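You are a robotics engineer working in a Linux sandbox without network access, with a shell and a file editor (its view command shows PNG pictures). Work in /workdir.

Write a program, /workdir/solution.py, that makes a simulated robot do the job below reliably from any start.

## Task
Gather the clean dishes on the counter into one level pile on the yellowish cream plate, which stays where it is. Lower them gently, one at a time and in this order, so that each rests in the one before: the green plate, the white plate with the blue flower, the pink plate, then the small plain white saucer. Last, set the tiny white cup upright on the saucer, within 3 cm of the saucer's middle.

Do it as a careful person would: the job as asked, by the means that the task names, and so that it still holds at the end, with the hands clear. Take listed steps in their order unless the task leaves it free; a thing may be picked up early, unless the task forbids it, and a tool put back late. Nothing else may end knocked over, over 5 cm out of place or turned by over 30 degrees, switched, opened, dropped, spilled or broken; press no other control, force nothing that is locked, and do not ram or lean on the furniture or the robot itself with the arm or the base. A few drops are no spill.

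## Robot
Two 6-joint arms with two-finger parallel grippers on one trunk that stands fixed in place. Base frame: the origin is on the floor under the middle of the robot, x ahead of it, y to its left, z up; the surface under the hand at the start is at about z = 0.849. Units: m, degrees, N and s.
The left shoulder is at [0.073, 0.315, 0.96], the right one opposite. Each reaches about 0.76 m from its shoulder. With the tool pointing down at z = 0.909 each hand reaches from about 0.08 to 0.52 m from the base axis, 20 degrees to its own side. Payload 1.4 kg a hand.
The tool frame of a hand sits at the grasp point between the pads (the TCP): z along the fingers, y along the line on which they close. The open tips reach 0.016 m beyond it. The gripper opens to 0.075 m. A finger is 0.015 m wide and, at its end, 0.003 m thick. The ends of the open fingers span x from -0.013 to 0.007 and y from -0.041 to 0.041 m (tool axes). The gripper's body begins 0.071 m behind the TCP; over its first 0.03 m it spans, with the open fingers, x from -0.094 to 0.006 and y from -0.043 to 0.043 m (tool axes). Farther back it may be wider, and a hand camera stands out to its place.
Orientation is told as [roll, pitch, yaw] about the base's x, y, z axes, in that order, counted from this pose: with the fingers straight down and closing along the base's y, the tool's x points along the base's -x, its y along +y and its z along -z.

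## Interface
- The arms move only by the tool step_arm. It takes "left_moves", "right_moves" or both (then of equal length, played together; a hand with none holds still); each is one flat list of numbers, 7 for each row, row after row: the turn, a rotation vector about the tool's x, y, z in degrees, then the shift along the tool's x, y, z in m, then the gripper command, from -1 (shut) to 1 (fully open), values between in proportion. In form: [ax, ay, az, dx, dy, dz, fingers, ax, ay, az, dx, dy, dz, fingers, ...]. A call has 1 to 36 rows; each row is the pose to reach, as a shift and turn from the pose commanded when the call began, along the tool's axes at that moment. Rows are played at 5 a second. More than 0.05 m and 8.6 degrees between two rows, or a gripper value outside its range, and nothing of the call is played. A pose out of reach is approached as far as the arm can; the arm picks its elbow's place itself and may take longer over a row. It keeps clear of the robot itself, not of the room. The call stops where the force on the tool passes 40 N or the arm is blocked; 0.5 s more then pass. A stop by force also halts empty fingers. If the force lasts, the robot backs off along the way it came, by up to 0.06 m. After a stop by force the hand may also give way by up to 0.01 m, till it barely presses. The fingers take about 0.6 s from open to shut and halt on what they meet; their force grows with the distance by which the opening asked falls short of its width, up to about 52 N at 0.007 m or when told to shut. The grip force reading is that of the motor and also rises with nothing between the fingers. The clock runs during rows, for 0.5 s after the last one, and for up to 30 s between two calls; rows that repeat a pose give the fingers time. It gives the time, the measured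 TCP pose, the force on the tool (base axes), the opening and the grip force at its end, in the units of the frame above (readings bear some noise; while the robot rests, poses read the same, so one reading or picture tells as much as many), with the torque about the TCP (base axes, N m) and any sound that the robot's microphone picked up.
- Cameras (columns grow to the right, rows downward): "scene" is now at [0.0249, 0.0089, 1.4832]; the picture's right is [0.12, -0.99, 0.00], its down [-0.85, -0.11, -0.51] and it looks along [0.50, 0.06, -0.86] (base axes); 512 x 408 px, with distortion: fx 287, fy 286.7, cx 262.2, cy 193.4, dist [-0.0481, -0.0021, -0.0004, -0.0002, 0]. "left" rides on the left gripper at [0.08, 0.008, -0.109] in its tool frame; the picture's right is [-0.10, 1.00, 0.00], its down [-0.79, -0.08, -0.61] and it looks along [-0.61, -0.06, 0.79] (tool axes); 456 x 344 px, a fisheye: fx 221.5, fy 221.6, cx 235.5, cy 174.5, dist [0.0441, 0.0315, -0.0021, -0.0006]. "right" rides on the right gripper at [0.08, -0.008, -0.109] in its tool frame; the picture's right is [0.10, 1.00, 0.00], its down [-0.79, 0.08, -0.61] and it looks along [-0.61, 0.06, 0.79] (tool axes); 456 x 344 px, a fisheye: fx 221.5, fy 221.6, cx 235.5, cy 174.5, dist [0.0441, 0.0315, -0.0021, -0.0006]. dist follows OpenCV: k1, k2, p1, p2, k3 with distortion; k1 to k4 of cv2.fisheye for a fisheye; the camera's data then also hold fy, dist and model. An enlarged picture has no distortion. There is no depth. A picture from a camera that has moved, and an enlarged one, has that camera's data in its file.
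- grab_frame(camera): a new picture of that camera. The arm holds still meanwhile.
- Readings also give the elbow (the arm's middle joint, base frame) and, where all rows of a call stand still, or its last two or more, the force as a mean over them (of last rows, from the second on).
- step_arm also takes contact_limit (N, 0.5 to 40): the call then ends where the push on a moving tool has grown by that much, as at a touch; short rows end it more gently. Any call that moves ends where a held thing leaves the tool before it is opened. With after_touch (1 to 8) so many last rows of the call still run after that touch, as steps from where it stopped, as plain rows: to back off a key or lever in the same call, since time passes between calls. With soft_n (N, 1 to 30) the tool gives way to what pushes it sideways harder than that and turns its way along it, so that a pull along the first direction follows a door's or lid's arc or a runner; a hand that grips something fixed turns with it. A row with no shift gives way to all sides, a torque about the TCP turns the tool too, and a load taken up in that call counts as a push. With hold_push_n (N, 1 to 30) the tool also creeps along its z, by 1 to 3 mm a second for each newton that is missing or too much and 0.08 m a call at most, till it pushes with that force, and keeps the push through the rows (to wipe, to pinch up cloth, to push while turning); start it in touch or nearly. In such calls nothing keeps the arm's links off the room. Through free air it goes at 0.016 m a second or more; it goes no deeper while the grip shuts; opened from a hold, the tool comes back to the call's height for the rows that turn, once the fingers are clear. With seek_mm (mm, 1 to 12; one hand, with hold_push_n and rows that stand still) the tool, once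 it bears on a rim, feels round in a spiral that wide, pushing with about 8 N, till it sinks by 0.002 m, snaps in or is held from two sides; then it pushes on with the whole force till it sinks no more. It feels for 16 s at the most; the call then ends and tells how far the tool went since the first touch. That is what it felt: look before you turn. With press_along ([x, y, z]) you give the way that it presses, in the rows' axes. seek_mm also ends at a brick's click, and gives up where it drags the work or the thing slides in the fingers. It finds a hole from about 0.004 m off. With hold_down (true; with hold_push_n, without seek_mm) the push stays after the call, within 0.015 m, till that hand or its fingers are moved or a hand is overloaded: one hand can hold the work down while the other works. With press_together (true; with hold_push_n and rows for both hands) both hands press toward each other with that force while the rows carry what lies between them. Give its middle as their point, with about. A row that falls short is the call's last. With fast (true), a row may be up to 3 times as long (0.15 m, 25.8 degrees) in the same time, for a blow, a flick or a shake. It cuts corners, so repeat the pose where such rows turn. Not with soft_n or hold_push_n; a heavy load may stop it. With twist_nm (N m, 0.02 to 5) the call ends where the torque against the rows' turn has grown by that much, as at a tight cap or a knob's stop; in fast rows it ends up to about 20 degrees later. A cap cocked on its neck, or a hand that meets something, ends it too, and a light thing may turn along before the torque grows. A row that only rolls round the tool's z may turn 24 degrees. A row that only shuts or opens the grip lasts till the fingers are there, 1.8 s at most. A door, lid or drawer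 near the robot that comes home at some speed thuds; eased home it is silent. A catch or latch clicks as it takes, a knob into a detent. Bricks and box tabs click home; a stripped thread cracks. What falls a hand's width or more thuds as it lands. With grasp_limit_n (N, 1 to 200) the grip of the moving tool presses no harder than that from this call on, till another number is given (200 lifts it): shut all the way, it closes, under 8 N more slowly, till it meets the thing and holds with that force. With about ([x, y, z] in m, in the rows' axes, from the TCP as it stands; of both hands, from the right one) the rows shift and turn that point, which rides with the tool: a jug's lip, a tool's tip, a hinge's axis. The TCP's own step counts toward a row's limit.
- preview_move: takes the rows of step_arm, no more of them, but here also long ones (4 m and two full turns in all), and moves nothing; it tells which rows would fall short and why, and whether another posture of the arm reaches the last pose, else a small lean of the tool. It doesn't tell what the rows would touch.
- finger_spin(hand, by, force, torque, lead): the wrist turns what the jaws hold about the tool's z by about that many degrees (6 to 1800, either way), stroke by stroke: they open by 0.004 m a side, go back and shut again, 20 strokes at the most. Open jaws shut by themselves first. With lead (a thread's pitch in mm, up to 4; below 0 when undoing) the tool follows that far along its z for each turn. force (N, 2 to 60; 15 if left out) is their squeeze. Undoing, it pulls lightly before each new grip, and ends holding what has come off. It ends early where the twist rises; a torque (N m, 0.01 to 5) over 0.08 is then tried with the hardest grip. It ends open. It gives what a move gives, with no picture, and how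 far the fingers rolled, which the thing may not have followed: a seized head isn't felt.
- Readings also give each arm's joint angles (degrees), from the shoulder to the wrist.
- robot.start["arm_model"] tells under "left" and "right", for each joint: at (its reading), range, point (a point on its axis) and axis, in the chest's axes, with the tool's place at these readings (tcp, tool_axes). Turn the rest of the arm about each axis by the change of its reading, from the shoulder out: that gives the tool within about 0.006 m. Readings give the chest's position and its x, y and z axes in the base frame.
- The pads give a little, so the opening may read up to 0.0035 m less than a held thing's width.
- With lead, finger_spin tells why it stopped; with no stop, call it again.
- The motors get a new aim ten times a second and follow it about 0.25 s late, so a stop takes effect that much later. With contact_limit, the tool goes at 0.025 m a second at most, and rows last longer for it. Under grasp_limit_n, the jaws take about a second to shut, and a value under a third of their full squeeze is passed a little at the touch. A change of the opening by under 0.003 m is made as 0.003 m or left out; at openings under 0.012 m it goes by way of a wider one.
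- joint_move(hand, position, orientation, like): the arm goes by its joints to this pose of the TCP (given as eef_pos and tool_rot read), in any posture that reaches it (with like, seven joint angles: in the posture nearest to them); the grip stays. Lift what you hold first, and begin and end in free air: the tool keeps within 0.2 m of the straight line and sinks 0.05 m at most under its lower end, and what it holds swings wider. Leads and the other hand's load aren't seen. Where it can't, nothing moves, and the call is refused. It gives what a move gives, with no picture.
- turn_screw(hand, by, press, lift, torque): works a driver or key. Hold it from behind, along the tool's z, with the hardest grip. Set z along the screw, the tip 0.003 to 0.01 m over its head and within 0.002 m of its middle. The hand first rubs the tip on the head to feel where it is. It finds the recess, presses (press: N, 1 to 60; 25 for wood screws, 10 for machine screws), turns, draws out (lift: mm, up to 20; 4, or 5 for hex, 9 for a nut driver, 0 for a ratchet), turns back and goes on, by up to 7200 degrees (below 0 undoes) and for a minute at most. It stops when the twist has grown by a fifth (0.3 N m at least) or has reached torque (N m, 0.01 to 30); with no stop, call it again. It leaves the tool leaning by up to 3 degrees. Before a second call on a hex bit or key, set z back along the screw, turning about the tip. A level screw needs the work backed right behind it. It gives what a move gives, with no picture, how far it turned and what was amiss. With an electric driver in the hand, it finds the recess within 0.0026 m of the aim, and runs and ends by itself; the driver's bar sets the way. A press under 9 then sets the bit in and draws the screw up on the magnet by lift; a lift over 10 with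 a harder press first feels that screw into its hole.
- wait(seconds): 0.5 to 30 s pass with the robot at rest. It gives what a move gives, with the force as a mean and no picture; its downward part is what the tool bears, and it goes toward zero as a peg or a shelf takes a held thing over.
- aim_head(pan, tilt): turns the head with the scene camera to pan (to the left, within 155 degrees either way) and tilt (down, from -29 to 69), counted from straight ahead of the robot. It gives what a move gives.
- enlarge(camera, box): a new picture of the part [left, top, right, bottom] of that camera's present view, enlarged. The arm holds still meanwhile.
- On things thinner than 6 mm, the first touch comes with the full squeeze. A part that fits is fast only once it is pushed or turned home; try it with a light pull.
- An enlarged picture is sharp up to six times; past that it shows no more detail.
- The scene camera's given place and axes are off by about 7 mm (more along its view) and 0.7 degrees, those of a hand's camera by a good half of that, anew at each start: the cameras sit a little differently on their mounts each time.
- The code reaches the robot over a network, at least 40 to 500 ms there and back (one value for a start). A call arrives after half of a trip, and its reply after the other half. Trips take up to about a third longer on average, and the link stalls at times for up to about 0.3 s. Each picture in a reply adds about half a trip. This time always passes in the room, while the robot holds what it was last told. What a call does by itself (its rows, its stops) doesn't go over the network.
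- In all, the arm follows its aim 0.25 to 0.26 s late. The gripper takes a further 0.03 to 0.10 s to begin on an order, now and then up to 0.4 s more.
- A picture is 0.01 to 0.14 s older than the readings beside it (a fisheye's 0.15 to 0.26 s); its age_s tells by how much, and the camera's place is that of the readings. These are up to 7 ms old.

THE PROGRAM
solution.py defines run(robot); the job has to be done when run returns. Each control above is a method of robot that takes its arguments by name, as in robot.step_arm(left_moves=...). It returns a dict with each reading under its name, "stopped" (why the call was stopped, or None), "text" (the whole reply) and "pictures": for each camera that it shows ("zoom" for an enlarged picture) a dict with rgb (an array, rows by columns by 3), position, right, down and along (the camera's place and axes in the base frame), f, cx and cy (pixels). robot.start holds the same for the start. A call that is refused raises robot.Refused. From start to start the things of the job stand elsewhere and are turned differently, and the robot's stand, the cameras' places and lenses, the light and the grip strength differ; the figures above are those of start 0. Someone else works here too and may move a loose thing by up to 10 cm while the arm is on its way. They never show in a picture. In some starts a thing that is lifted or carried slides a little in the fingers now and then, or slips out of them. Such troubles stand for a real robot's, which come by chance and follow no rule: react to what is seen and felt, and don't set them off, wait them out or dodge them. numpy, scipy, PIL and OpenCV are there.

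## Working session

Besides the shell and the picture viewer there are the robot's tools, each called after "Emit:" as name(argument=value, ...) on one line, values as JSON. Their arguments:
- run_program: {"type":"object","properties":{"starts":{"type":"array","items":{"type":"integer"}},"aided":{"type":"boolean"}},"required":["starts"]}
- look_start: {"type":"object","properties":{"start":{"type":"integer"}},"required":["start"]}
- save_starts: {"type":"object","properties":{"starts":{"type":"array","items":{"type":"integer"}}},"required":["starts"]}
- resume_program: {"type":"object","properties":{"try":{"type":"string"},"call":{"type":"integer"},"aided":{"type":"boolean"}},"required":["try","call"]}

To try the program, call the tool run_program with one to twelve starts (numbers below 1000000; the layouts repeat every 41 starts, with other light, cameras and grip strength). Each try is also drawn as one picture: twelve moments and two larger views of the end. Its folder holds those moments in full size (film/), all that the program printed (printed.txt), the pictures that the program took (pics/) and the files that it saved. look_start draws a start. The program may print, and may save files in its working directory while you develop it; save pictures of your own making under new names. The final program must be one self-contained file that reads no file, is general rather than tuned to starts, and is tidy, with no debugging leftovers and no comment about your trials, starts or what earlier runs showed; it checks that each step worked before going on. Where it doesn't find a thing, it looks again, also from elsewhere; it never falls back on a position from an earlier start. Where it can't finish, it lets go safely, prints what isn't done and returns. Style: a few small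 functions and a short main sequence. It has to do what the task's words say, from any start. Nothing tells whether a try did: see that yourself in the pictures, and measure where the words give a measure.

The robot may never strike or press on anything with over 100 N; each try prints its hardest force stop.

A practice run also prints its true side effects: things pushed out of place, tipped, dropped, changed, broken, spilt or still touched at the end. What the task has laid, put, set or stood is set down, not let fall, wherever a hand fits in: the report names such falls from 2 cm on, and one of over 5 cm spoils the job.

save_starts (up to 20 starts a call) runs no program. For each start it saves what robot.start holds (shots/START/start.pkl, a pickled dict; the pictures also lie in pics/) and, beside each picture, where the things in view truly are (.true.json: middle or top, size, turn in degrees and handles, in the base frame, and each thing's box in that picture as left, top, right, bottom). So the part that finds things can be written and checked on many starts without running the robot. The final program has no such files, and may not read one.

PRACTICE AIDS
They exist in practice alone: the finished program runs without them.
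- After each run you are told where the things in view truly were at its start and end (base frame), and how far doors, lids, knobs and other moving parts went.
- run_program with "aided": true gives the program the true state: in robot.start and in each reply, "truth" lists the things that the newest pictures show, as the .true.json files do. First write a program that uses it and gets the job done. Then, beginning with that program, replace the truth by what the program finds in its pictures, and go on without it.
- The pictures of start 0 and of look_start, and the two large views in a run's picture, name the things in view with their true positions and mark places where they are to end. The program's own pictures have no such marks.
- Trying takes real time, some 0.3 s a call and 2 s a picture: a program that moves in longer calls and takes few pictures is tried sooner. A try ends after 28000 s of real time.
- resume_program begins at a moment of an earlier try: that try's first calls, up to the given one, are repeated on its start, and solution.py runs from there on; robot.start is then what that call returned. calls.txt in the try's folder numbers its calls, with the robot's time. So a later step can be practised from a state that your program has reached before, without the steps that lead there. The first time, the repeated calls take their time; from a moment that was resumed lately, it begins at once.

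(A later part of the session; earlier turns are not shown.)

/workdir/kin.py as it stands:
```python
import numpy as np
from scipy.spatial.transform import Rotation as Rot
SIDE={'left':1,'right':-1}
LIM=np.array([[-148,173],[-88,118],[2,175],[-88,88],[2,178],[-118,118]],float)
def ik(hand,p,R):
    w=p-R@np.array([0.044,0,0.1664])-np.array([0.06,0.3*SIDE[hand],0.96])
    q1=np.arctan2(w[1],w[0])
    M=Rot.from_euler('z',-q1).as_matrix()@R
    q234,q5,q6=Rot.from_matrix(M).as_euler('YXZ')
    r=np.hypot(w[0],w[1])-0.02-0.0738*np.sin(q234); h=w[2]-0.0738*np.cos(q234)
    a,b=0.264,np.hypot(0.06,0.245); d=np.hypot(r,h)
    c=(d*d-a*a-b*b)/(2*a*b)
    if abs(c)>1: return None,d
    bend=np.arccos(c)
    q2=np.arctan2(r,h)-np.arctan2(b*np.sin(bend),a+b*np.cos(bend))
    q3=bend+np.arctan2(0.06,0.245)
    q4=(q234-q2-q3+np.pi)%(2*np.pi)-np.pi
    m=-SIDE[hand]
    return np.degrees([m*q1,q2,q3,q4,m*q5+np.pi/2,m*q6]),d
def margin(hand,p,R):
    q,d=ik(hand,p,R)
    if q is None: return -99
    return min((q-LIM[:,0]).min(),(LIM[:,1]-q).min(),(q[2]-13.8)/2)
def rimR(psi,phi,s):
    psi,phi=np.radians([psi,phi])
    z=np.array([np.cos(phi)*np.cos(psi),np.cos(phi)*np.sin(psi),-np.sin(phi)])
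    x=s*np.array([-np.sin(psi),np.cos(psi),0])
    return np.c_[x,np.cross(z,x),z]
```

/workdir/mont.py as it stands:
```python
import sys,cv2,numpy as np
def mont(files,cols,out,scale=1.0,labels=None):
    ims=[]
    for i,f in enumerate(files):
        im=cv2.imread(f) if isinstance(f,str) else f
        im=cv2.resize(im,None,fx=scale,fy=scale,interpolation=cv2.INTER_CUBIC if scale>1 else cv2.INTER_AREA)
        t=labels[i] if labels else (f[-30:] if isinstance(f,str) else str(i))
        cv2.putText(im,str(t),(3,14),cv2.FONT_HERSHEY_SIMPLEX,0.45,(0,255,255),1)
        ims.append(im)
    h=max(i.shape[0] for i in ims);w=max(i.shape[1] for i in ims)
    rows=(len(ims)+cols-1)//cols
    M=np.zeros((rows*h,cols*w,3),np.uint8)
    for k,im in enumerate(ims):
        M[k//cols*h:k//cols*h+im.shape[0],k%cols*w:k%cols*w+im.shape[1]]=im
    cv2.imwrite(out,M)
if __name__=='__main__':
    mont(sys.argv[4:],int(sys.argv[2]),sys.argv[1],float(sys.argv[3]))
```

Emit:
run_program(starts=[0], aided=true)

```text
start 0: the program ran to its end; ended at 78 s after 77 calls; force stops 0; side effects: plate was pushed out of place; picture: runs/004_start0/film.png
truly, at the start (base frame, m): melamine plate middle [0.425, 0.537, 0.861], turned 153.0 degrees; melamine plate middle [0.432, 0.204, 0.861], turned 114.0 degrees; melamine plate middle [0.499, -0.057, 0.861], turned -173.0 degrees; melamine plate middle [0.478, -0.288, 0.861], turned 1.0 degrees; lime saucer middle [0.68, 0.337, 0.861], turned 51.0 degrees; custard cup middle [0.675, 0.131, 0.861], turned -172.0 degrees; hot water pot switch middle [0.605, -0.492, 0.879], turned to -10.0 degrees (shut -10.0, open 10.0)
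truly, at the end (base frame, m): melamine plate middle [0.418, 0.2, 0.875], turned 109.0 degrees; melamine plate middle [0.381, 0.186, 0.861], turned 128.0 degrees; melamine plate middle [0.404, 0.166, 0.883], turned -143.0 degrees; melamine plate middle [0.478, -0.288, 0.861], turned 1.0 degrees; lime saucer middle [0.68, 0.337, 0.861], turned 51.0 degrees; custard cup middle [0.675, 0.131, 0.861], turned -172.0 degrees; hot water pot switch middle [0.605, -0.492, 0.879], turned to -10.0 degrees (shut -10.0, open 10.0); hot water pot lid middle [0.709, -0.51, 1.115], turned to -0.0 degrees (shut 0.0, open 80.0); hot water pump plate middle [0.71, -0.51, 1.148], slid to -0.0 (shut 0.0, open 0.022); hot water pot middle [0.68, -0.51, 0.974], turned -90.0 degrees; water jug middle [0.461, -0.714, 0.934], turned 140.0 degrees
truly, parts that move: hot water pot switch turns from -10 (shut) to 10 (open) degrees: -10 at the start, -10 to -10 on the way, -10 at the end; hot water pot lid turns from 0 (shut) to 80 (open) degrees: -0 at the start, -0 to -0 on the way, -0 at the end; hot water pump plate slides from 0 (shut) to 22 (open) mm: -0 at the start, -0 to -0 on the way, -0 at the end
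.456, 0.244, 0.878] tilt 12 yaw 110.0 [0.843, 0.913]
open right t 67.8 p [0.3662 0.1486 0.8957] err [ 5.5 16.4 36.6] [ 6.  -3.8  0.4] F [-0.1, -0.5, 5.1] w 0.012 0.0 q [67.1, 34.9, 0.0, 112.4, -29.1, 114.3, -77.4]  []
      TRUTH melamine plate [0.44, 0.207, 0.884] tilt 8 yaw -141.0 [0.852, 0.915]
      TRUTH melamine plate [0.408, 0.222, 0.861] tilt 0 yaw 130.0 [0.849, 0.872]
      TRUTH melamine plate [0.452, 0.243, 0.878] tilt 14 yaw 111.0 [0.839, 0.916]
out right t 69.7 p [0.3614 0.1448 0.8958] err [ 9.9 20.3 35.7] [ 6.6 -4.   0.6] F [3.3, 4.7, 2.5] w 0.012 0.1 q [67.4, 34.1, 0.0, 114.4, -30.7, 114.4, -77.2]  []
      TRUTH melamine plate [0.437, 0.202, 0.884] tilt 8 yaw -141.0 [0.852, 0.915]
      TRUTH melamine plate [0.405, 0.217, 0.861] tilt 0 yaw 130.0 [0.849, 0.872]
      TRUTH melamine plate [0.45, 0.238, 0.878] tilt 14 yaw 111.0 [0.839, 0.916]
out right t 71.5 p [0.3538 0.1353 0.8956] err [11.5 18.5 34.5] [ 6.2 -4.2  0.2] F [2.5, 4.3, 2.2] w 0.012 0.1 q [68.1, 32.4, 0.0, 117.4, -31.6, 115.4, -77.0]  []
      TRUTH melamine plate [0.43, 0.192, 0.884] tilt 8 yaw -141.0 [0.852, 0.915]
      TRUTH melamine plate [0.443, 0.228, 0.878] tilt 13 yaw 111.0 [0.839, 0.916]
      TRUTH melamine plate [0.399, 0.207, 0.861] tilt 0 yaw 129.0 [0.849, 0.872]
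out right t 73.4 p [0.3455 0.1276 0.8955] err [12.4 18.5 33.4] [ 6.  -4.1  0.2] F [3.3, 2.3, 3.0] w 0.012 0.0 q [68.8, 30.8, 0.0, 120.0, -32.3, 116.1, -76.5]  []
      TRUTH melamine plate [0.437, 0.218, 0.877] tilt 13 yaw 110.0 [0.84, 0.915]
      TRUTH melamine plate [0.423, 0.183, 0.884] tilt 8 yaw -142.0 [0.852, 0.915]
      TRUTH melamine plate [0.392, 0.199, 0.861] tilt 0 yaw 128.0 [0.849, 0.872]
away right t 75.1 p [0.3199 0.0985 0.919 ] err [ 2.1  2.3 -3.1] [-0.3  0.1  0.5] F [3.0, 3.0, -2.1] w 0.0123 0.1 q [70.5, 19.7, 0.0, 122.6, -15.4, 116.4, -74.2]  []
      TRUTH melamine plate [0.419, 0.201, 0.875] tilt 10 yaw 109.0 [0.846, 0.904]
      TRUTH melamine plate [0.404, 0.166, 0.883] tilt 8 yaw -143.0 [0.856, 0.911]
      TRUTH melamine plate [0.381, 0.186, 0.861] tilt 0 yaw 128.0 [0.849, 0.872]
jump right t 77.3 p [ 0.4016 -0.4203  1.1197] err [ 1.6 -0.3 -0.3] [-0.1  0.2  0.2] F [2.7, -0.4, 1.5] w 0.0123 0.1 q [-35.3, -30.3, 0.0, 144.4, -18.6, 69.6, 87.8]  []
      TRUTH melamine plate [0.418, 0.2, 0.875] tilt 11 yaw 109.0 [0.843, 0.908]
      TRUTH melamine plate [0.404, 0.166, 0.883] tilt 7 yaw -143.0 [0.856, 0.91]
      TRUTH melamine plate [0.381, 0.186, 0.861] tilt 0 yaw 128.0 [0.849, 0.872]
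```

```bash
cd /workdir; cut -c1-190 runs/004_start0/printed.txt | sed 's/melamine //' | head -95
```

```text
up left t 1.4 p [0.2748 0.5857 0.9655] err [-0.1 -1.  -5.7] [-0.6  0.6 -0. ] F [0.3, -1.5, -2.6] w 0.075 0.1 q [-47.5, 24.9, 0.0, 77.4, 77.2, 90.7, -47.3]  []
jump left t 3.1 p [0.4009 0.4223 1.12  ] err [0.9 2.3 0. ] [0.2 0.5 0.4] F [3.8, 3.3, 1.8] w 0.075 0.0 q [-35.5, -30.4, 0.0, 144.3, -18.1, 70.0, 87.7]  []
calib [ 1.3 -6.3 -6.3] 0.9370289572090958
up right t 5.0 p [ 0.3064 -0.2969  0.9596] err [-0.3  0.7 -4.9] [-0.   0.8  0.2] F [0.7, -0.8, -2.2] w 0.075 0.1 q [0.5, 4.5, 0.0, 104.6, 71.3, 89.6, -0.3]  []
jump right t 6.4 p [ 0.4021 -0.4203  1.1205] err [ 2.1 -0.3  0.5] [-0.2  0.6 -0. ] F [2.2, 0.3, 1.9] w 0.075 0.1 q [-35.1, -30.3, 0.0, 144.1, -17.9, 70.0, 87.7]  []
calib [ 0.7  6.  -3.4] 0.8419017615506393
      TRUTH plate [0.432, 0.204, 0.861] tilt 0 yaw 114.0 [0.849, 0.872]
jump left t 8.5 p [0.2762 0.5232 0.9705] err [-0.4 -0.8 -1. ] [0.3 0.3 0.3] F [1.3, -4.7, -1.5] w 0.075 0.0 q [-75.6, -5.3, 0.0, 136.0, 15.8, 33.3, 38.0]  []
look left t 9.9 p [0.2759 0.5265 0.9137] err [-0.7  2.5  2.2] [0.4 0.  0.2] F [0.3, -2.6, 2.2] w 0.0305 0.0 q [-75.9, 4.2, 0.0, 142.5, 0.2, 32.8, 37.4]  []
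   fit [ 0.8133  0.7356 -6.2506] [ 1.1878 -0.9902] 0.25375950124244584
approach0 left t 12.1 p [0.3029 0.5267 0.877 ] err [-0.2  2.4  3.6] [ 0.4 -0.6 -0.2] F [-1.9, 1.1, 2.2] w 0.0305 0.0 q [-70.2, 13.2, 0.0, 145.0, -17.1, 36.4, 44.0]  []
   fit [ 5.7435  0.5804 -6.6312] [ 1.0052 -1.064 ] 0.22121904593537567
approach0 left t 14.3 p [0.3424 0.5291 0.8724] err [-2.   1.6  4.7] [ 0.4 -0.5 -0.2] F [-3.6, -1.5, 2.4] w 0.0305 0.1 q [-62.9, 17.0, 0.0, 142.9, -25.3, 42.0, 52.5]  []
approach1 left t 15.3 p [0.3445 0.5297 0.872 ] err [-1.7  1.4  5.5] [ 0.2 -0.6 -0.2] F [-3.3, -1.6, 3.0] w 0.0305 0.0 q [-62.7, 17.4, 0.0, 142.6, -25.9, 41.9, 53.1]  []
      TRUTH plate [0.425, 0.537, 0.861] tilt 0 yaw 153.0 [0.849, 0.872]
shut left t 17.2 p [0.3452 0.5294 0.8706] err [-1.   1.1  4.1] [ 0.2 -0.6 -0.4] F [-2.0, 0.0, 1.3] w 0.0027 52.1 q [-62.5, 17.9, 0.0, 142.6, -26.3, 42.0, 53.1]  []
      TRUTH plate [0.429, 0.54, 0.866] tilt 6 yaw 156.0 [0.842, 0.89]
lift0 left t 19.3 p [0.3427 0.5242 0.9051] err [ -3.5  -4.1 -11.4] [-1.6  1.3  0.3] F [0.8, 0.1, -4.2] w 0.0025 52.0 q [-62.2, 9.0, 0.0, 140.2, -12.5, 43.2, 53.2]  []
      TRUTH plate [0.426, 0.536, 0.896] tilt 8 yaw 157.0 [0.87, 0.923]
   held [ 0.394   0.4679  0.9205  0.1238 -0.0081] 0.24774937576185935
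   in hand [ 0.0611 -0.0354  0.0323] [ 0.0318 -0.9205 -0.3894] 22.931939579643664
carry0 left t 22.5 p [0.4507 0.2853 0.9045] err [-2.8  3.6 -4.5] [1.1 1.3 1.4] F [-3.0, -2.2, -0.7] w 0.0025 52.3 q [-21.0, 21.1, 0.0, 123.2, 1.1, 33.7, 38.3]  []
carry1 left t 23.6 p [0.4524 0.2792 0.8999] err [-0.4  5.1 -2.2] [1.7 0.8 1.4] F [-1.2, 0.1, 0.0] w 0.0025 51.8 q [-20.0, 22.4, 0.0, 122.7, 0.7, 33.4, 38.4]  []
carry2 left t 24.6 p [0.4503 0.2776 0.8966] err [-0.1  5.1 -3.2] [1.6 0.8 1.3] F [-0.1, 1.3, -0.2] w 0.0025 51.7 q [-20.0, 22.8, 0.0, 123.4, -0.1, 33.1, 38.8]  []
      TRUTH plate [0.432, 0.204, 0.861] tilt 0 yaw 114.0 [0.849, 0.872]
      TRUTH plate [0.507, 0.215, 0.893] tilt 6 yaw 101.0 [0.869, 0.917]
down0 left t 27.1 p [0.4564 0.2771 0.8786] err [6.2 4.5 7.8] [ 1.  -2.   0.5] F [-0.4, 0.8, 3.2] w 0.0025 52.1 q [-19.9, 27.0, 0.0, 124.3, -8.1, 31.6, 39.2]  []
down1 left t 28.5 p [0.4559 0.2778 0.8775] err [12.1  4.6 17.7] [ 0.3 -4.8 -0.2] F [-0.1, 0.5, 6.8] w 0.0027 52.2 q [-20.0, 27.3, 0.0, 124.6, -8.8, 31.3, 39.5]  []
down2 left t 30.0 p [0.4558 0.2772 0.8764] err [17.9  4.2 26.5] [-0.5 -7.3 -0.9] F [2.0, 1.2, 5.2] w 0.0027 52.4 q [-19.9, 27.3, 0.0, 124.5, -8.5, 31.6, 39.5]  []
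      TRUTH plate [0.435, 0.207, 0.873] tilt 13 yaw 112.0 [0.839, 0.907]
open left t 32.1 p [0.4497 0.2765 0.8698] err [11.8  3.5 19.9] [-0.5 -4.8 -0.5] F [0.0, 0.6, 6.0] w 0.0123 0.1 q [-20.0, 27.5, 0.0, 125.0, -6.4, 32.5, 39.3]  []
      TRUTH plate [0.434, 0.207, 0.874] tilt 14 yaw 116.0 [0.83, 0.918]
      TRUTH plate [0.507, 0.22, 0.885] tilt 13 yaw 102.0 [0.847, 0.923]
out left t 33.9 p [0.4411 0.2809 0.8679] err [10.9 -1.3 17. ] [-1.1 -3.8 -0.8] F [3.1, -0.9, 4.0] w 0.0123 0.0 q [-21.2, 27.4, 0.0, 125.1, -3.2, 31.4, 36.8]  []
      TRUTH plate [0.433, 0.21, 0.879] tilt 19 yaw 121.0 [0.823, 0.935]
      TRUTH plate [0.505, 0.229, 0.885] tilt 16 yaw 108.0 [0.846, 0.924]
out left t 35.8 p [0.4312 0.2887 0.8677] err [ 8.7 -2.7 15.8] [-2.1 -3.1 -1.1] F [2.5, -0.6, 2.8] w 0.0123 0.0 q [-23.2, 27.4, 0.0, 125.1, 0.5, 29.7, 33.6]  []
      TRUTH plate [0.423, 0.218, 0.88] tilt 21 yaw 121.0 [0.821, 0.939]
      TRUTH plate [0.495, 0.237, 0.885] tilt 17 yaw 108.0 [0.843, 0.926]
out left t 37.7 p [0.4218 0.2963 0.8677] err [ 7.  -4.3 14.8] [-2.5 -2.5 -1. ] F [3.0, -2.0, 1.8] w 0.0123 0.1 q [-25.0, 27.0, 0.0, 125.2, 4.2, 28.8, 30.5]  []
      TRUTH plate [0.414, 0.225, 0.881] tilt 21 yaw 121.0 [0.821, 0.94]
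      TRUTH plate [0.486, 0.244, 0.884] tilt 17 yaw 108.0 [0.841, 0.927]
away left t 39.4 p [0.3988 0.3109 0.9107] err [-3.1 -5.  -2.2] [-1.1  0.5 -0.4] F [0.2, -0.9, -2.3] w 0.0127 0.6 q [-28.6, 18.2, 0.0, 122.4, 24.2, 30.3, 23.1]  []
      TRUTH plate [0.408, 0.227, 0.861] tilt 0 yaw 124.0 [0.849, 0.872]
      TRUTH plate [0.477, 0.25, 0.886] tilt 6 yaw 110.0 [0.861, 0.911]
jump left t 41.0 p [0.4019 0.4191 1.1208] err [ 1.9 -0.9  0.8] [ 0.3  0.1 -0.5] F [3.0, 0.1, 0.6] w 0.0127 0.1 q [-35.2, -30.3, 0.0, 144.4, -18.8, 69.4, 87.8]  []
      TRUTH plate [0.408, 0.227, 0.861] tilt 0 yaw 124.0 [0.849, 0.872]
      TRUTH plate [0.471, 0.244, 0.879] tilt 15 yaw 97.0 [0.839, 0.919]
jump right t 43.1 p [ 0.352  -0.0841  0.9709] err [-0.3 -1.2 -0.6] [ 0.7  0.  -0.1] F [-0.6, -4.1, 0.6] w 0.075 0.1 q [59.2, -5.0, 0.0, 140.0, -7.3, 132.3, -61.6]  []
look right t 44.6 p [ 0.3547 -0.0808  0.9145] err [2.4 2.1 3. ] [ 0.8 -0.2 -0.3] F [0.0, 0.1, 2.5] w 0.03 0.2 q [59.2, 6.1, 0.0, 145.8, -24.4, 132.5, -61.8]  []
   fit [-5.4822  7.2445  8.4714] [-1.6816 -4.5679] 0.23768927545770185
approach0 right t 46.5 p [ 0.3686 -0.0731  0.8821] err [-0.2  0.7  2.4] [ 0.1 -0.1 -0.1] F [-1.7, 0.1, 2.4] w 0.03 0.0 q [57.4, 16.5, 0.0, 147.1, -40.4, 130.4, -63.1]  []
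approach1 right t 47.6 p [ 0.3698 -0.0734  0.882 ] err [-1.7 -1.   1.8] [-0.3 -0.2  0. ] F [-1.9, -1.6, 1.9] w 0.03 0.0 q [57.2, 16.7, 0.0, 147.1, -40.8, 130.3, -63.2]  []
approach2 right t 48.6 p [ 0.3712 -0.0718  0.882 ] err [-1.7 -1.1  1.1] [-0.5 -0.1  0.2] F [-1.9, -0.5, 2.2] w 0.03 0.0 q [57.1, 17.0, 0.0, 146.7, -40.9, 130.0, -63.0]  []
   fit [-8.3231  3.2005  9.0746] [-1.0806 -4.6438] 0.25083336899563413
approach0 right t 50.5 p [ 0.4043 -0.0689  0.884 ] err [-2.3 -0.8  2.4] [ 0.4 -0.4 -0.1] F [-2.2, -0.7, 1.1] w 0.03 0.0 q [52.0, 19.7, 0.0, 141.8, -40.8, 125.5, -65.1]  []
      TRUTH plate [0.499, -0.057, 0.861] tilt 0 yaw -173.0 [0.849, 0.872]
shut right t 52.4 p [ 0.4035 -0.07    0.8805] err [-3.1 -1.9 -1.1] [-0.4  0.4 -0.1] F [-1.5, -0.5, 0.2] w 0.004 52.3 q [52.0, 19.9, 0.0, 141.6, -39.7, 125.4, -65.1]  []
      TRUTH plate [0.501, -0.057, 0.862] tilt 2 yaw -172.0 [0.847, 0.877]
lift0 right t 54.7 p [ 0.4007 -0.0725  0.9164] err [ -5.9  -4.4 -15.2] [-2.3  2.   0.4] F [-0.4, -0.5, -4.3] w 0.004 51.8 q [51.9, 10.9, 0.0, 138.9, -25.4, 124.9, -65.2]  []
      TRUTH plate [0.497, -0.06, 0.894] tilt 4 yaw -172.0 [0.872, 0.915]
   held [ 0.4883 -0.0542  0.9155  0.0118 -0.0114] 0.23186220833999271
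   in hand [-0.0026 -0.0405  0.0798] [-0.0391 -0.8899 -0.4544] 27.049917690677976
carry0 right t 57.4 p [0.3684 0.1424 0.9248] err [ -2.7  -6.5 -10. ] [-1.5  1.  -0.2] F [0.6, -3.5, 1.3] w 0.004 52.4 q [66.3, 29.6, 0.0, 111.8, -22.6, 113.2, -76.2]  []
carry1 right t 58.5 p [0.3654 0.1463 0.9222] err [-2.4 -4.7 -7.5] [-0.8  1.1 -0. ] F [-1.0, -3.8, 0.2] w 0.004 51.7 q [66.8, 30.3, 0.0, 111.3, -22.4, 113.4, -76.8]  []
carry2 right t 59.5 p [0.3656 0.146  0.9219] err [-1.9 -3.1 -5.2] [-0.5  1.   0.4] F [-2.3, -3.0, 0.7] w 0.004 52.0 q [66.8, 30.3, 0.0, 111.3, -22.2, 113.3, -77.3]  []
      TRUTH plate [0.444, 0.199, 0.894] tilt 6 yaw -142.0 [0.87, 0.919]
      TRUTH plate [0.408, 0.226, 0.861] tilt 0 yaw 125.0 [0.849, 0.872]
      TRUTH plate [0.457, 0.246, 0.877] tilt 13 yaw 105.0 [0.843, 0.91]
down0 right t 62.2 p [0.3685 0.1531 0.9088] err [ 1.4  5.5 14. ] [ 2.1 -0.8  0.6] F [-0.6, 0.3, 3.2] w 0.004 52.5 q [67.0, 34.0, 0.0, 111.8, -29.6, 114.1, -77.7]  []
down1 right t 64.0 p [0.3682 0.1513 0.9061] err [ 4.5 12.3 30.5] [ 5.  -2.9  0.5] F [-1.2, -1.6, 2.7] w 0.004 51.9 q [67.0, 34.3, 0.0, 112.4, -30.7, 114.2, -77.7]  []
down2 right t 65.7 p [0.3677 0.1516 0.9044] err [ 7.  19.4 45.3] [ 7.6 -4.7  0.6] F [-1.5, -2.2, 4.7] w 0.0043 51.9 q [67.1, 34.5, 0.0, 112.4, -30.6, 114.1, -77.7]  []
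      TRUTH plate [0.447, 0.206, 0.887] tilt 5 yaw -142.0 [0.864, 0.909]
      TRUTH plate [0.409, 0.222, 0.863] tilt 3 yaw 129.0 [0.846, 0.88]
      TRUTH plate [0.456, 0.244, 0.878] tilt 12 yaw 110.0 [0.843, 0.913]
open right t 67.8 p [0.3662 0.1486 0.8957] err [ 5.5 16.4 36.6] [ 6.  -3.8  0.4] F [-0.1, -0.5, 5.1] w 0.012 0.0 q [67.1, 34.9, 0.0, 112.4, -29.1, 114.3, -77.4]  []
      TRUTH plate [0.44, 0.207, 0.884] tilt 8 yaw -141.0 [0.852, 0.915]
      TRUTH plate [0.408, 0.222, 0.861] tilt 0 yaw 130.0 [0.849, 0.872]
      TRUTH plate [0.452, 0.243, 0.878] tilt 14 yaw 111.0 [0.839, 0.916]
out right t 69.7 p [0.3614 0.1448 0.8958] err [ 9.9 20.3 35.7] [ 6.6 -4.   0.6] F [3.3, 4.7, 2.5] w 0.012 0.1 q [67.4, 34.1, 0.0, 114.4, -30.7, 114.4, -77.2]  []
      TRUTH plate [0.437, 0.202, 0.884] tilt 8 yaw -141.0 [0.852, 0.915]
      TRUTH plate [0.405, 0.217, 0.861] tilt 0 yaw 130.0 [0.849, 0.872]
      TRUTH plate [0.45, 0.238, 0.878] tilt 14 yaw 111.0 [0.839, 0.916]
out right t 71.5 p [0.3538 0.1353 0.8956] err [11.5 18.5 34.5] [ 6.2 -4.2  0.2] F [2.5, 4.3, 2.2] w 0.012 0.1 q [68.1, 32.4, 0.0, 117.4, -31.6, 115.4, -77.0]  []
      TRUTH plate [0.43, 0.192, 0.884] tilt 8 yaw -141.0 [0.852, 0.915]
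      TRUTH plate [0.443, 0.228, 0.878] tilt 13 yaw 111.0 [0.839, 0.916]
      TRUTH plate [0.399, 0.207, 0.861] tilt 0 yaw 129.0 [0.849, 0.872]
out right t 73.4 p [0.3455 0.1276 0.8955] err [12.4 18.5 33.4] [ 6.  -4.1  0.2] F [3.3, 2.3, 3.0] w 0.012 0.0 q [68.8, 30.8, 0.0, 120.0, -32.3, 116.1, -76.5]  []
      TRUTH plate [0.437, 0.218, 0.877] tilt 13 yaw 110.0 [0.84, 0.915]
      TRUTH plate [0.423, 0.183, 0.884] tilt 8 yaw -142.0 [0.852, 0.915]
      TRUTH plate [0.392, 0.199, 0.861] tilt 0 yaw 128.0 [0.849, 0.872]
away right t 75.1 p [0.3199 0.0985 0.919 ] err [ 2.1  2.3 -3.1] [-0.3  0.1  0.5] F [3.0, 3.0, -2.1] w 0.0123 0.1 q [70.5, 19.7, 0.0, 122.6, -15.4, 116.4, -74.2]  []
      TRUTH plate [0.419, 0.201, 0.875] tilt 10 yaw 109.0 [0.846, 0.904]
      TRUTH plate [0.404, 0.166, 0.883] tilt 8 yaw -143.0 [0.856, 0.911]
      TRUTH plate [0.381, 0.186, 0.861] tilt 0 yaw 128.0 [0.849, 0.872]
```

```bash
cd /workdir; cat > showlog.py <<'E'
import pickle,sys,numpy as np
from mont import mont
L=pickle.load(open(sys.argv[1]+'/log.pkl','rb'))['log']
idx=eval(sys.argv[2]); 
if len(sys.argv)>3 and sys.argv[3]=='list': print([(i,t) for i,(t,d) in enumerate(L)])
mont([np.ascontiguousarray(L[i][1]['pic']['rgb'][...,::-1]) for i in idx],4,'v/a.png',.85,['%d %s'%(i,L[i][0]) for i in idx])
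E
python3 showlog.py runs/004_start0 "[0,1,4,5,6,7,8,9,10,11,12,13,14,16,17,18]" list
```

```text
[(0, 'calib'), (1, 'calib'), (2, 'scene'), (3, 'pile'), (4, 'look'), (5, 'look'), (6, 'before'), (7, 'shut'), (8, 'held'), (9, 'hover'), (10, 'hover'), (11, 'down'), (12, 'down'), (13, 'open'), (14, 'out'), (15, 'out'), (16, 'out'), (17, 'away'), (18, 'pile'), (19, 'look'), (20, 'look'), (21, 'before'), (22, 'shut'), (23, 'held'), (24, 'hover'), (25, 'hover'), (26, 'down'), (27, 'down'), (28, 'open'), (29, 'out'), (30, 'out'), (31, 'out'), (32, 'away'), (33, 'pile')]
```

View /workdir/v/a.png

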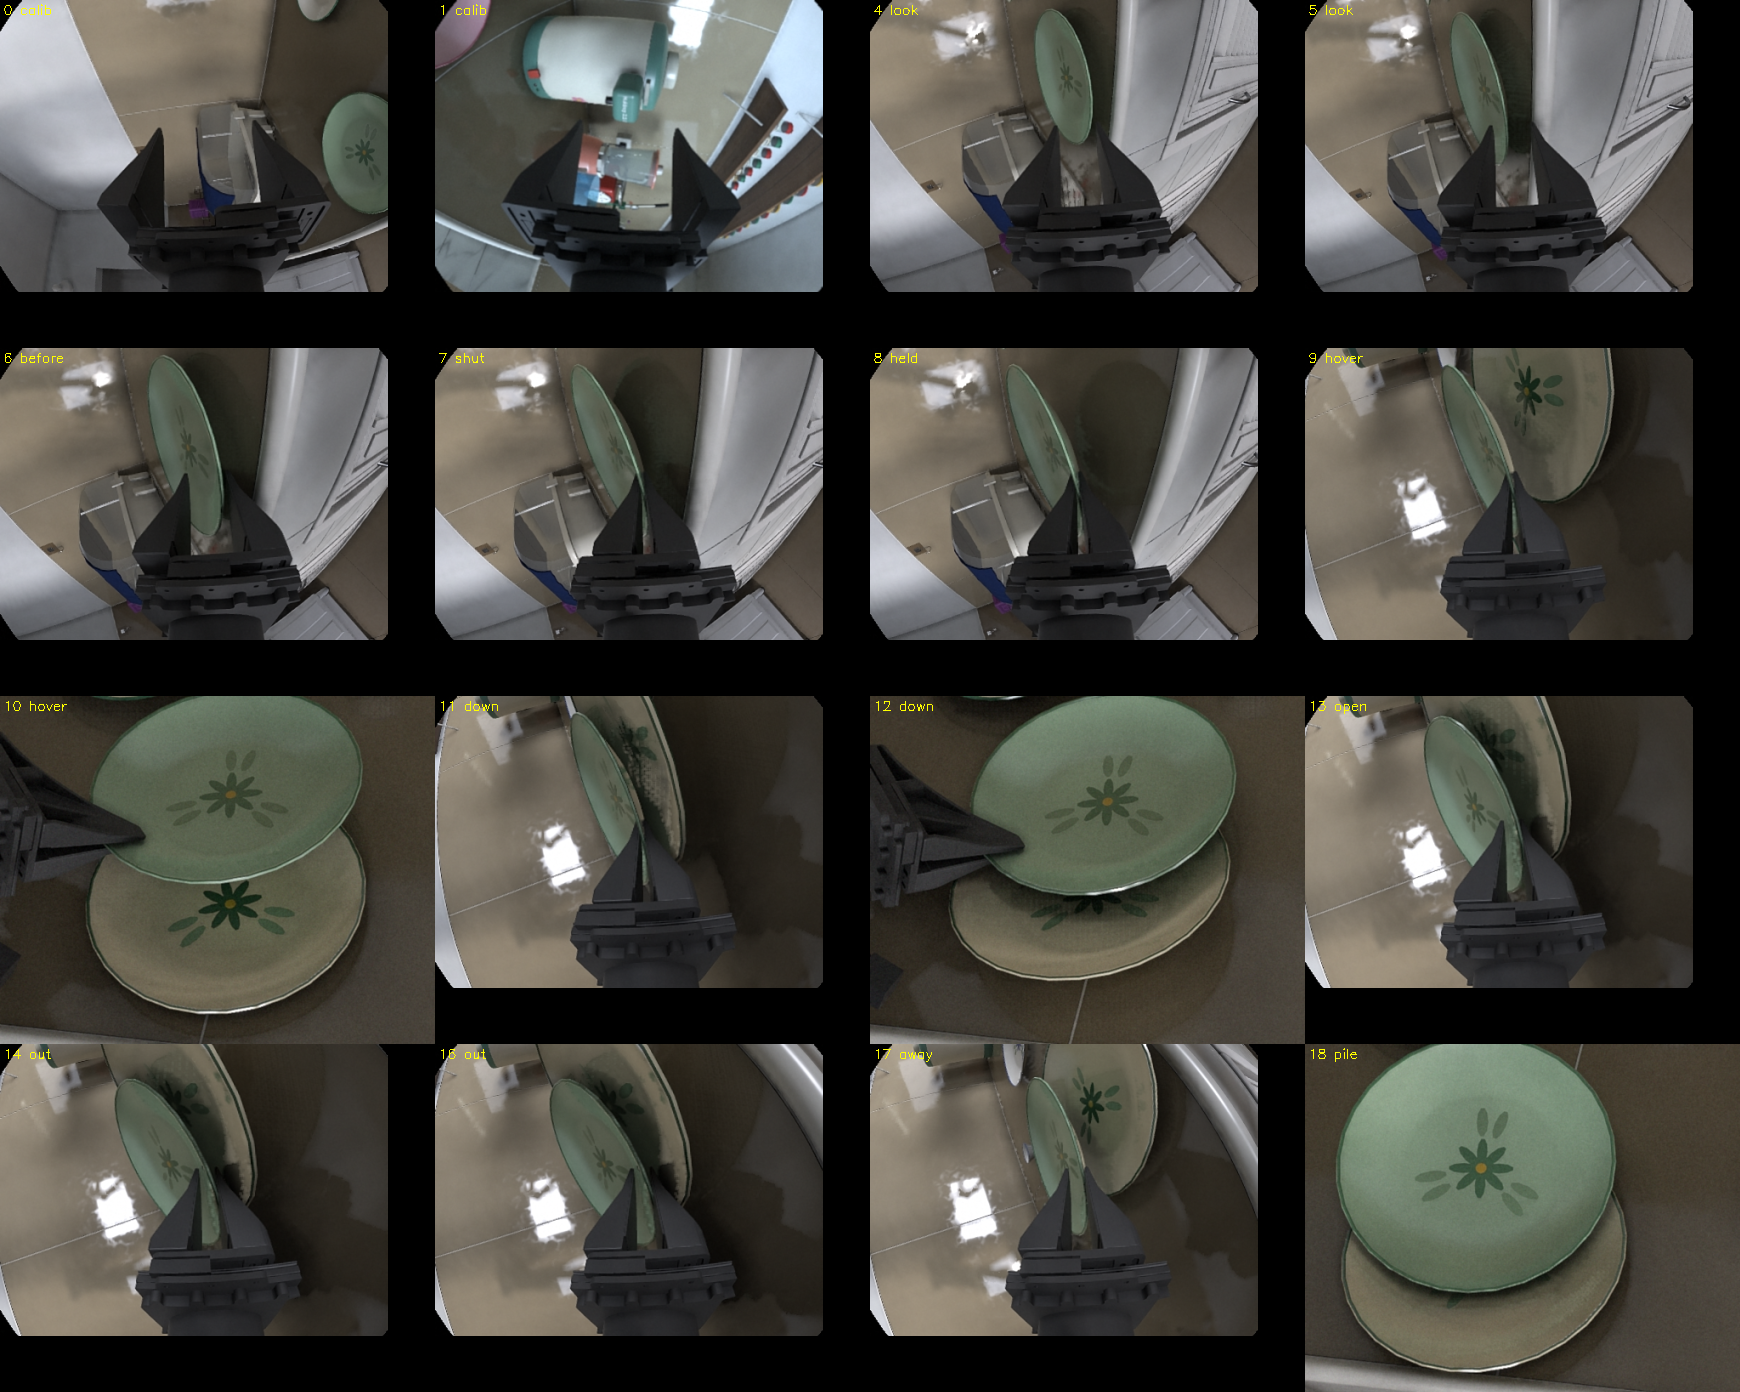

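```bash
cd /workdir
cat > fric.py <<'E'
from kin import *
import pickle,sys
np.set_printoptions(precision=1,suppress=True,linewidth=160,formatter={'float':lambda v:'%5.1f'%v})
M=pickle.load(open(sys.argv[1]+'/log.pkl','rb'))['mot']
last={}
for h,tag,cp,cR,p,R,q,st in M:
    qc=ik(h,cp,cR)[0]; qm=ik(h,p,R)[0]
    if h in last and not tag.startswith(('down','open','out')): print('%-5s %-9s'%(h,tag),'dcmd',qc-last[h],'lag',qm-qc)
    last[h]=qc
E
python3 fric.py runs/004_start0; python3 showlog.py runs/004_start0 "[2,19,20,21,22,23,24,25]"
```

```text
left  jump      dcmd [ 12.3 -55.0  67.9 -96.1 -20.9 135.6] lag [ -0.1   0.3  -0.6   0.7   0.4  -0.4]
right jump      dcmd [-35.7 -34.5  40.8 -90.5 -19.9  88.4] lag [  0.3   0.4  -0.9   0.9   0.3  -0.5]
left  jump      dcmd [-40.3  26.0  -9.5  35.2 -36.9 -50.5] lag [  0.1  -0.5   0.5  -0.4   0.5   0.2]
left  look      dcmd [  0.0   9.2   7.5 -16.8   0.0   0.0] lag [ -0.2  -0.3  -0.5   0.5   0.1  -0.2]
left  approach0 dcmd [  5.8   8.9   2.5 -17.1   4.3   6.6] lag [ -0.4  -0.2  -0.5   0.4  -0.7  -0.3]
left  approach0 dcmd [  7.6   4.4  -2.4  -8.7   5.7   8.8] lag [ -0.6  -0.8  -0.2   0.9  -0.7  -0.6]
left  approach1 dcmd [  0.2   0.6  -0.3  -0.6   0.1   0.3] lag [ -0.6  -0.9  -0.2   0.9  -0.9  -0.3]
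left  shut      dcmd [  0.0   0.0   0.0   0.0   0.0   0.0] lag [ -0.5  -0.5  -0.3   0.6  -0.9  -0.4]
left  lift0     dcmd [ -0.0 -10.5  -3.4  13.9  -0.0   0.0] lag [ -0.1   1.1   0.9   0.2   0.5  -0.2]
left  carry0    dcmd [ 41.5  13.8 -16.9  13.3 -10.9 -15.1] lag [ -0.4  -0.6   0.8   0.6   1.8  -0.0]
left  carry1    dcmd [  1.0   1.5   0.1  -0.9  -0.6   0.5] lag [ -0.4  -0.7   0.2   1.2   2.1  -0.4]
left  carry2    dcmd [  0.0   0.2   0.7  -0.6  -0.3   0.4] lag [ -0.4  -0.5   0.2   0.9   2.0  -0.4]
left  away      dcmd [ -3.4  -9.4  -4.6  19.3  -1.1  -6.2] lag [  0.3   0.2   0.9  -0.5  -0.8   0.4]
left  jump      dcmd [ -6.5 -48.8  23.5 -43.6  38.6  65.5] lag [  0.2   0.5  -0.5  -0.0  -0.3  -0.3]
right jump      dcmd [ 94.8  26.1  -5.3  12.0  62.9 -150.2] lag [ -0.2  -0.4   0.5  -0.5  -0.3   0.4]
right look      dcmd [  0.0  10.8   6.8 -17.7   0.0   0.0] lag [ -0.2  -0.1  -0.7   0.2  -0.1   0.4]
right approach0 dcmd [ -2.2  10.9   0.8 -16.5  -2.4  -1.2] lag [  0.1  -0.5  -0.2   0.5   0.2   0.1]
right approach1 dcmd [ -0.3   0.2  -0.5  -0.1  -0.3   0.3] lag [  0.2  -0.6   0.3   0.3   0.3  -0.2]
right approach2 dcmd [ -0.1   0.1  -0.5   0.2  -0.2   0.3] lag [  0.2  -0.4   0.4   0.2   0.3  -0.4]
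right approach0 dcmd [ -5.1   2.9  -5.2   0.7  -4.6  -2.7] lag [  0.3  -0.6   0.7  -0.5   0.4   0.2]
right shut      dcmd [  0.0   0.0   0.0   0.0   0.0   0.0] lag [  0.3  -0.4   0.5   0.6   0.3   0.2]
right lift0     dcmd [  0.0 -10.4  -3.1  13.5   0.0   0.0] lag [  0.2   1.0   1.0   1.2  -0.2   0.1]
right carry0    dcmd [ 14.6  19.7 -27.3   3.2 -12.0 -11.3] lag [ -0.0  -0.1   1.2   0.8  -0.0   0.4]
right carry1    dcmd [  0.6   0.8  -0.4   0.5   0.6  -0.8] lag [ -0.1  -0.2   1.0   0.6  -0.4   0.6]
right carry2    dcmd [  0.1   0.1   0.2   0.2   0.4  -0.2] lag [ -0.2  -0.3   0.8   0.6  -0.8   0.4]
right away      dcmd [  1.5 -12.4   1.0  11.9   1.2   1.0] lag [ -0.3   0.8  -0.4  -0.4  -0.6  -0.6]
right jump      dcmd [-106.2 -49.7  21.9  -3.8 -47.3 161.7] lag [  0.1   0.5  -0.4   0.1  -0.1  -0.3]
```

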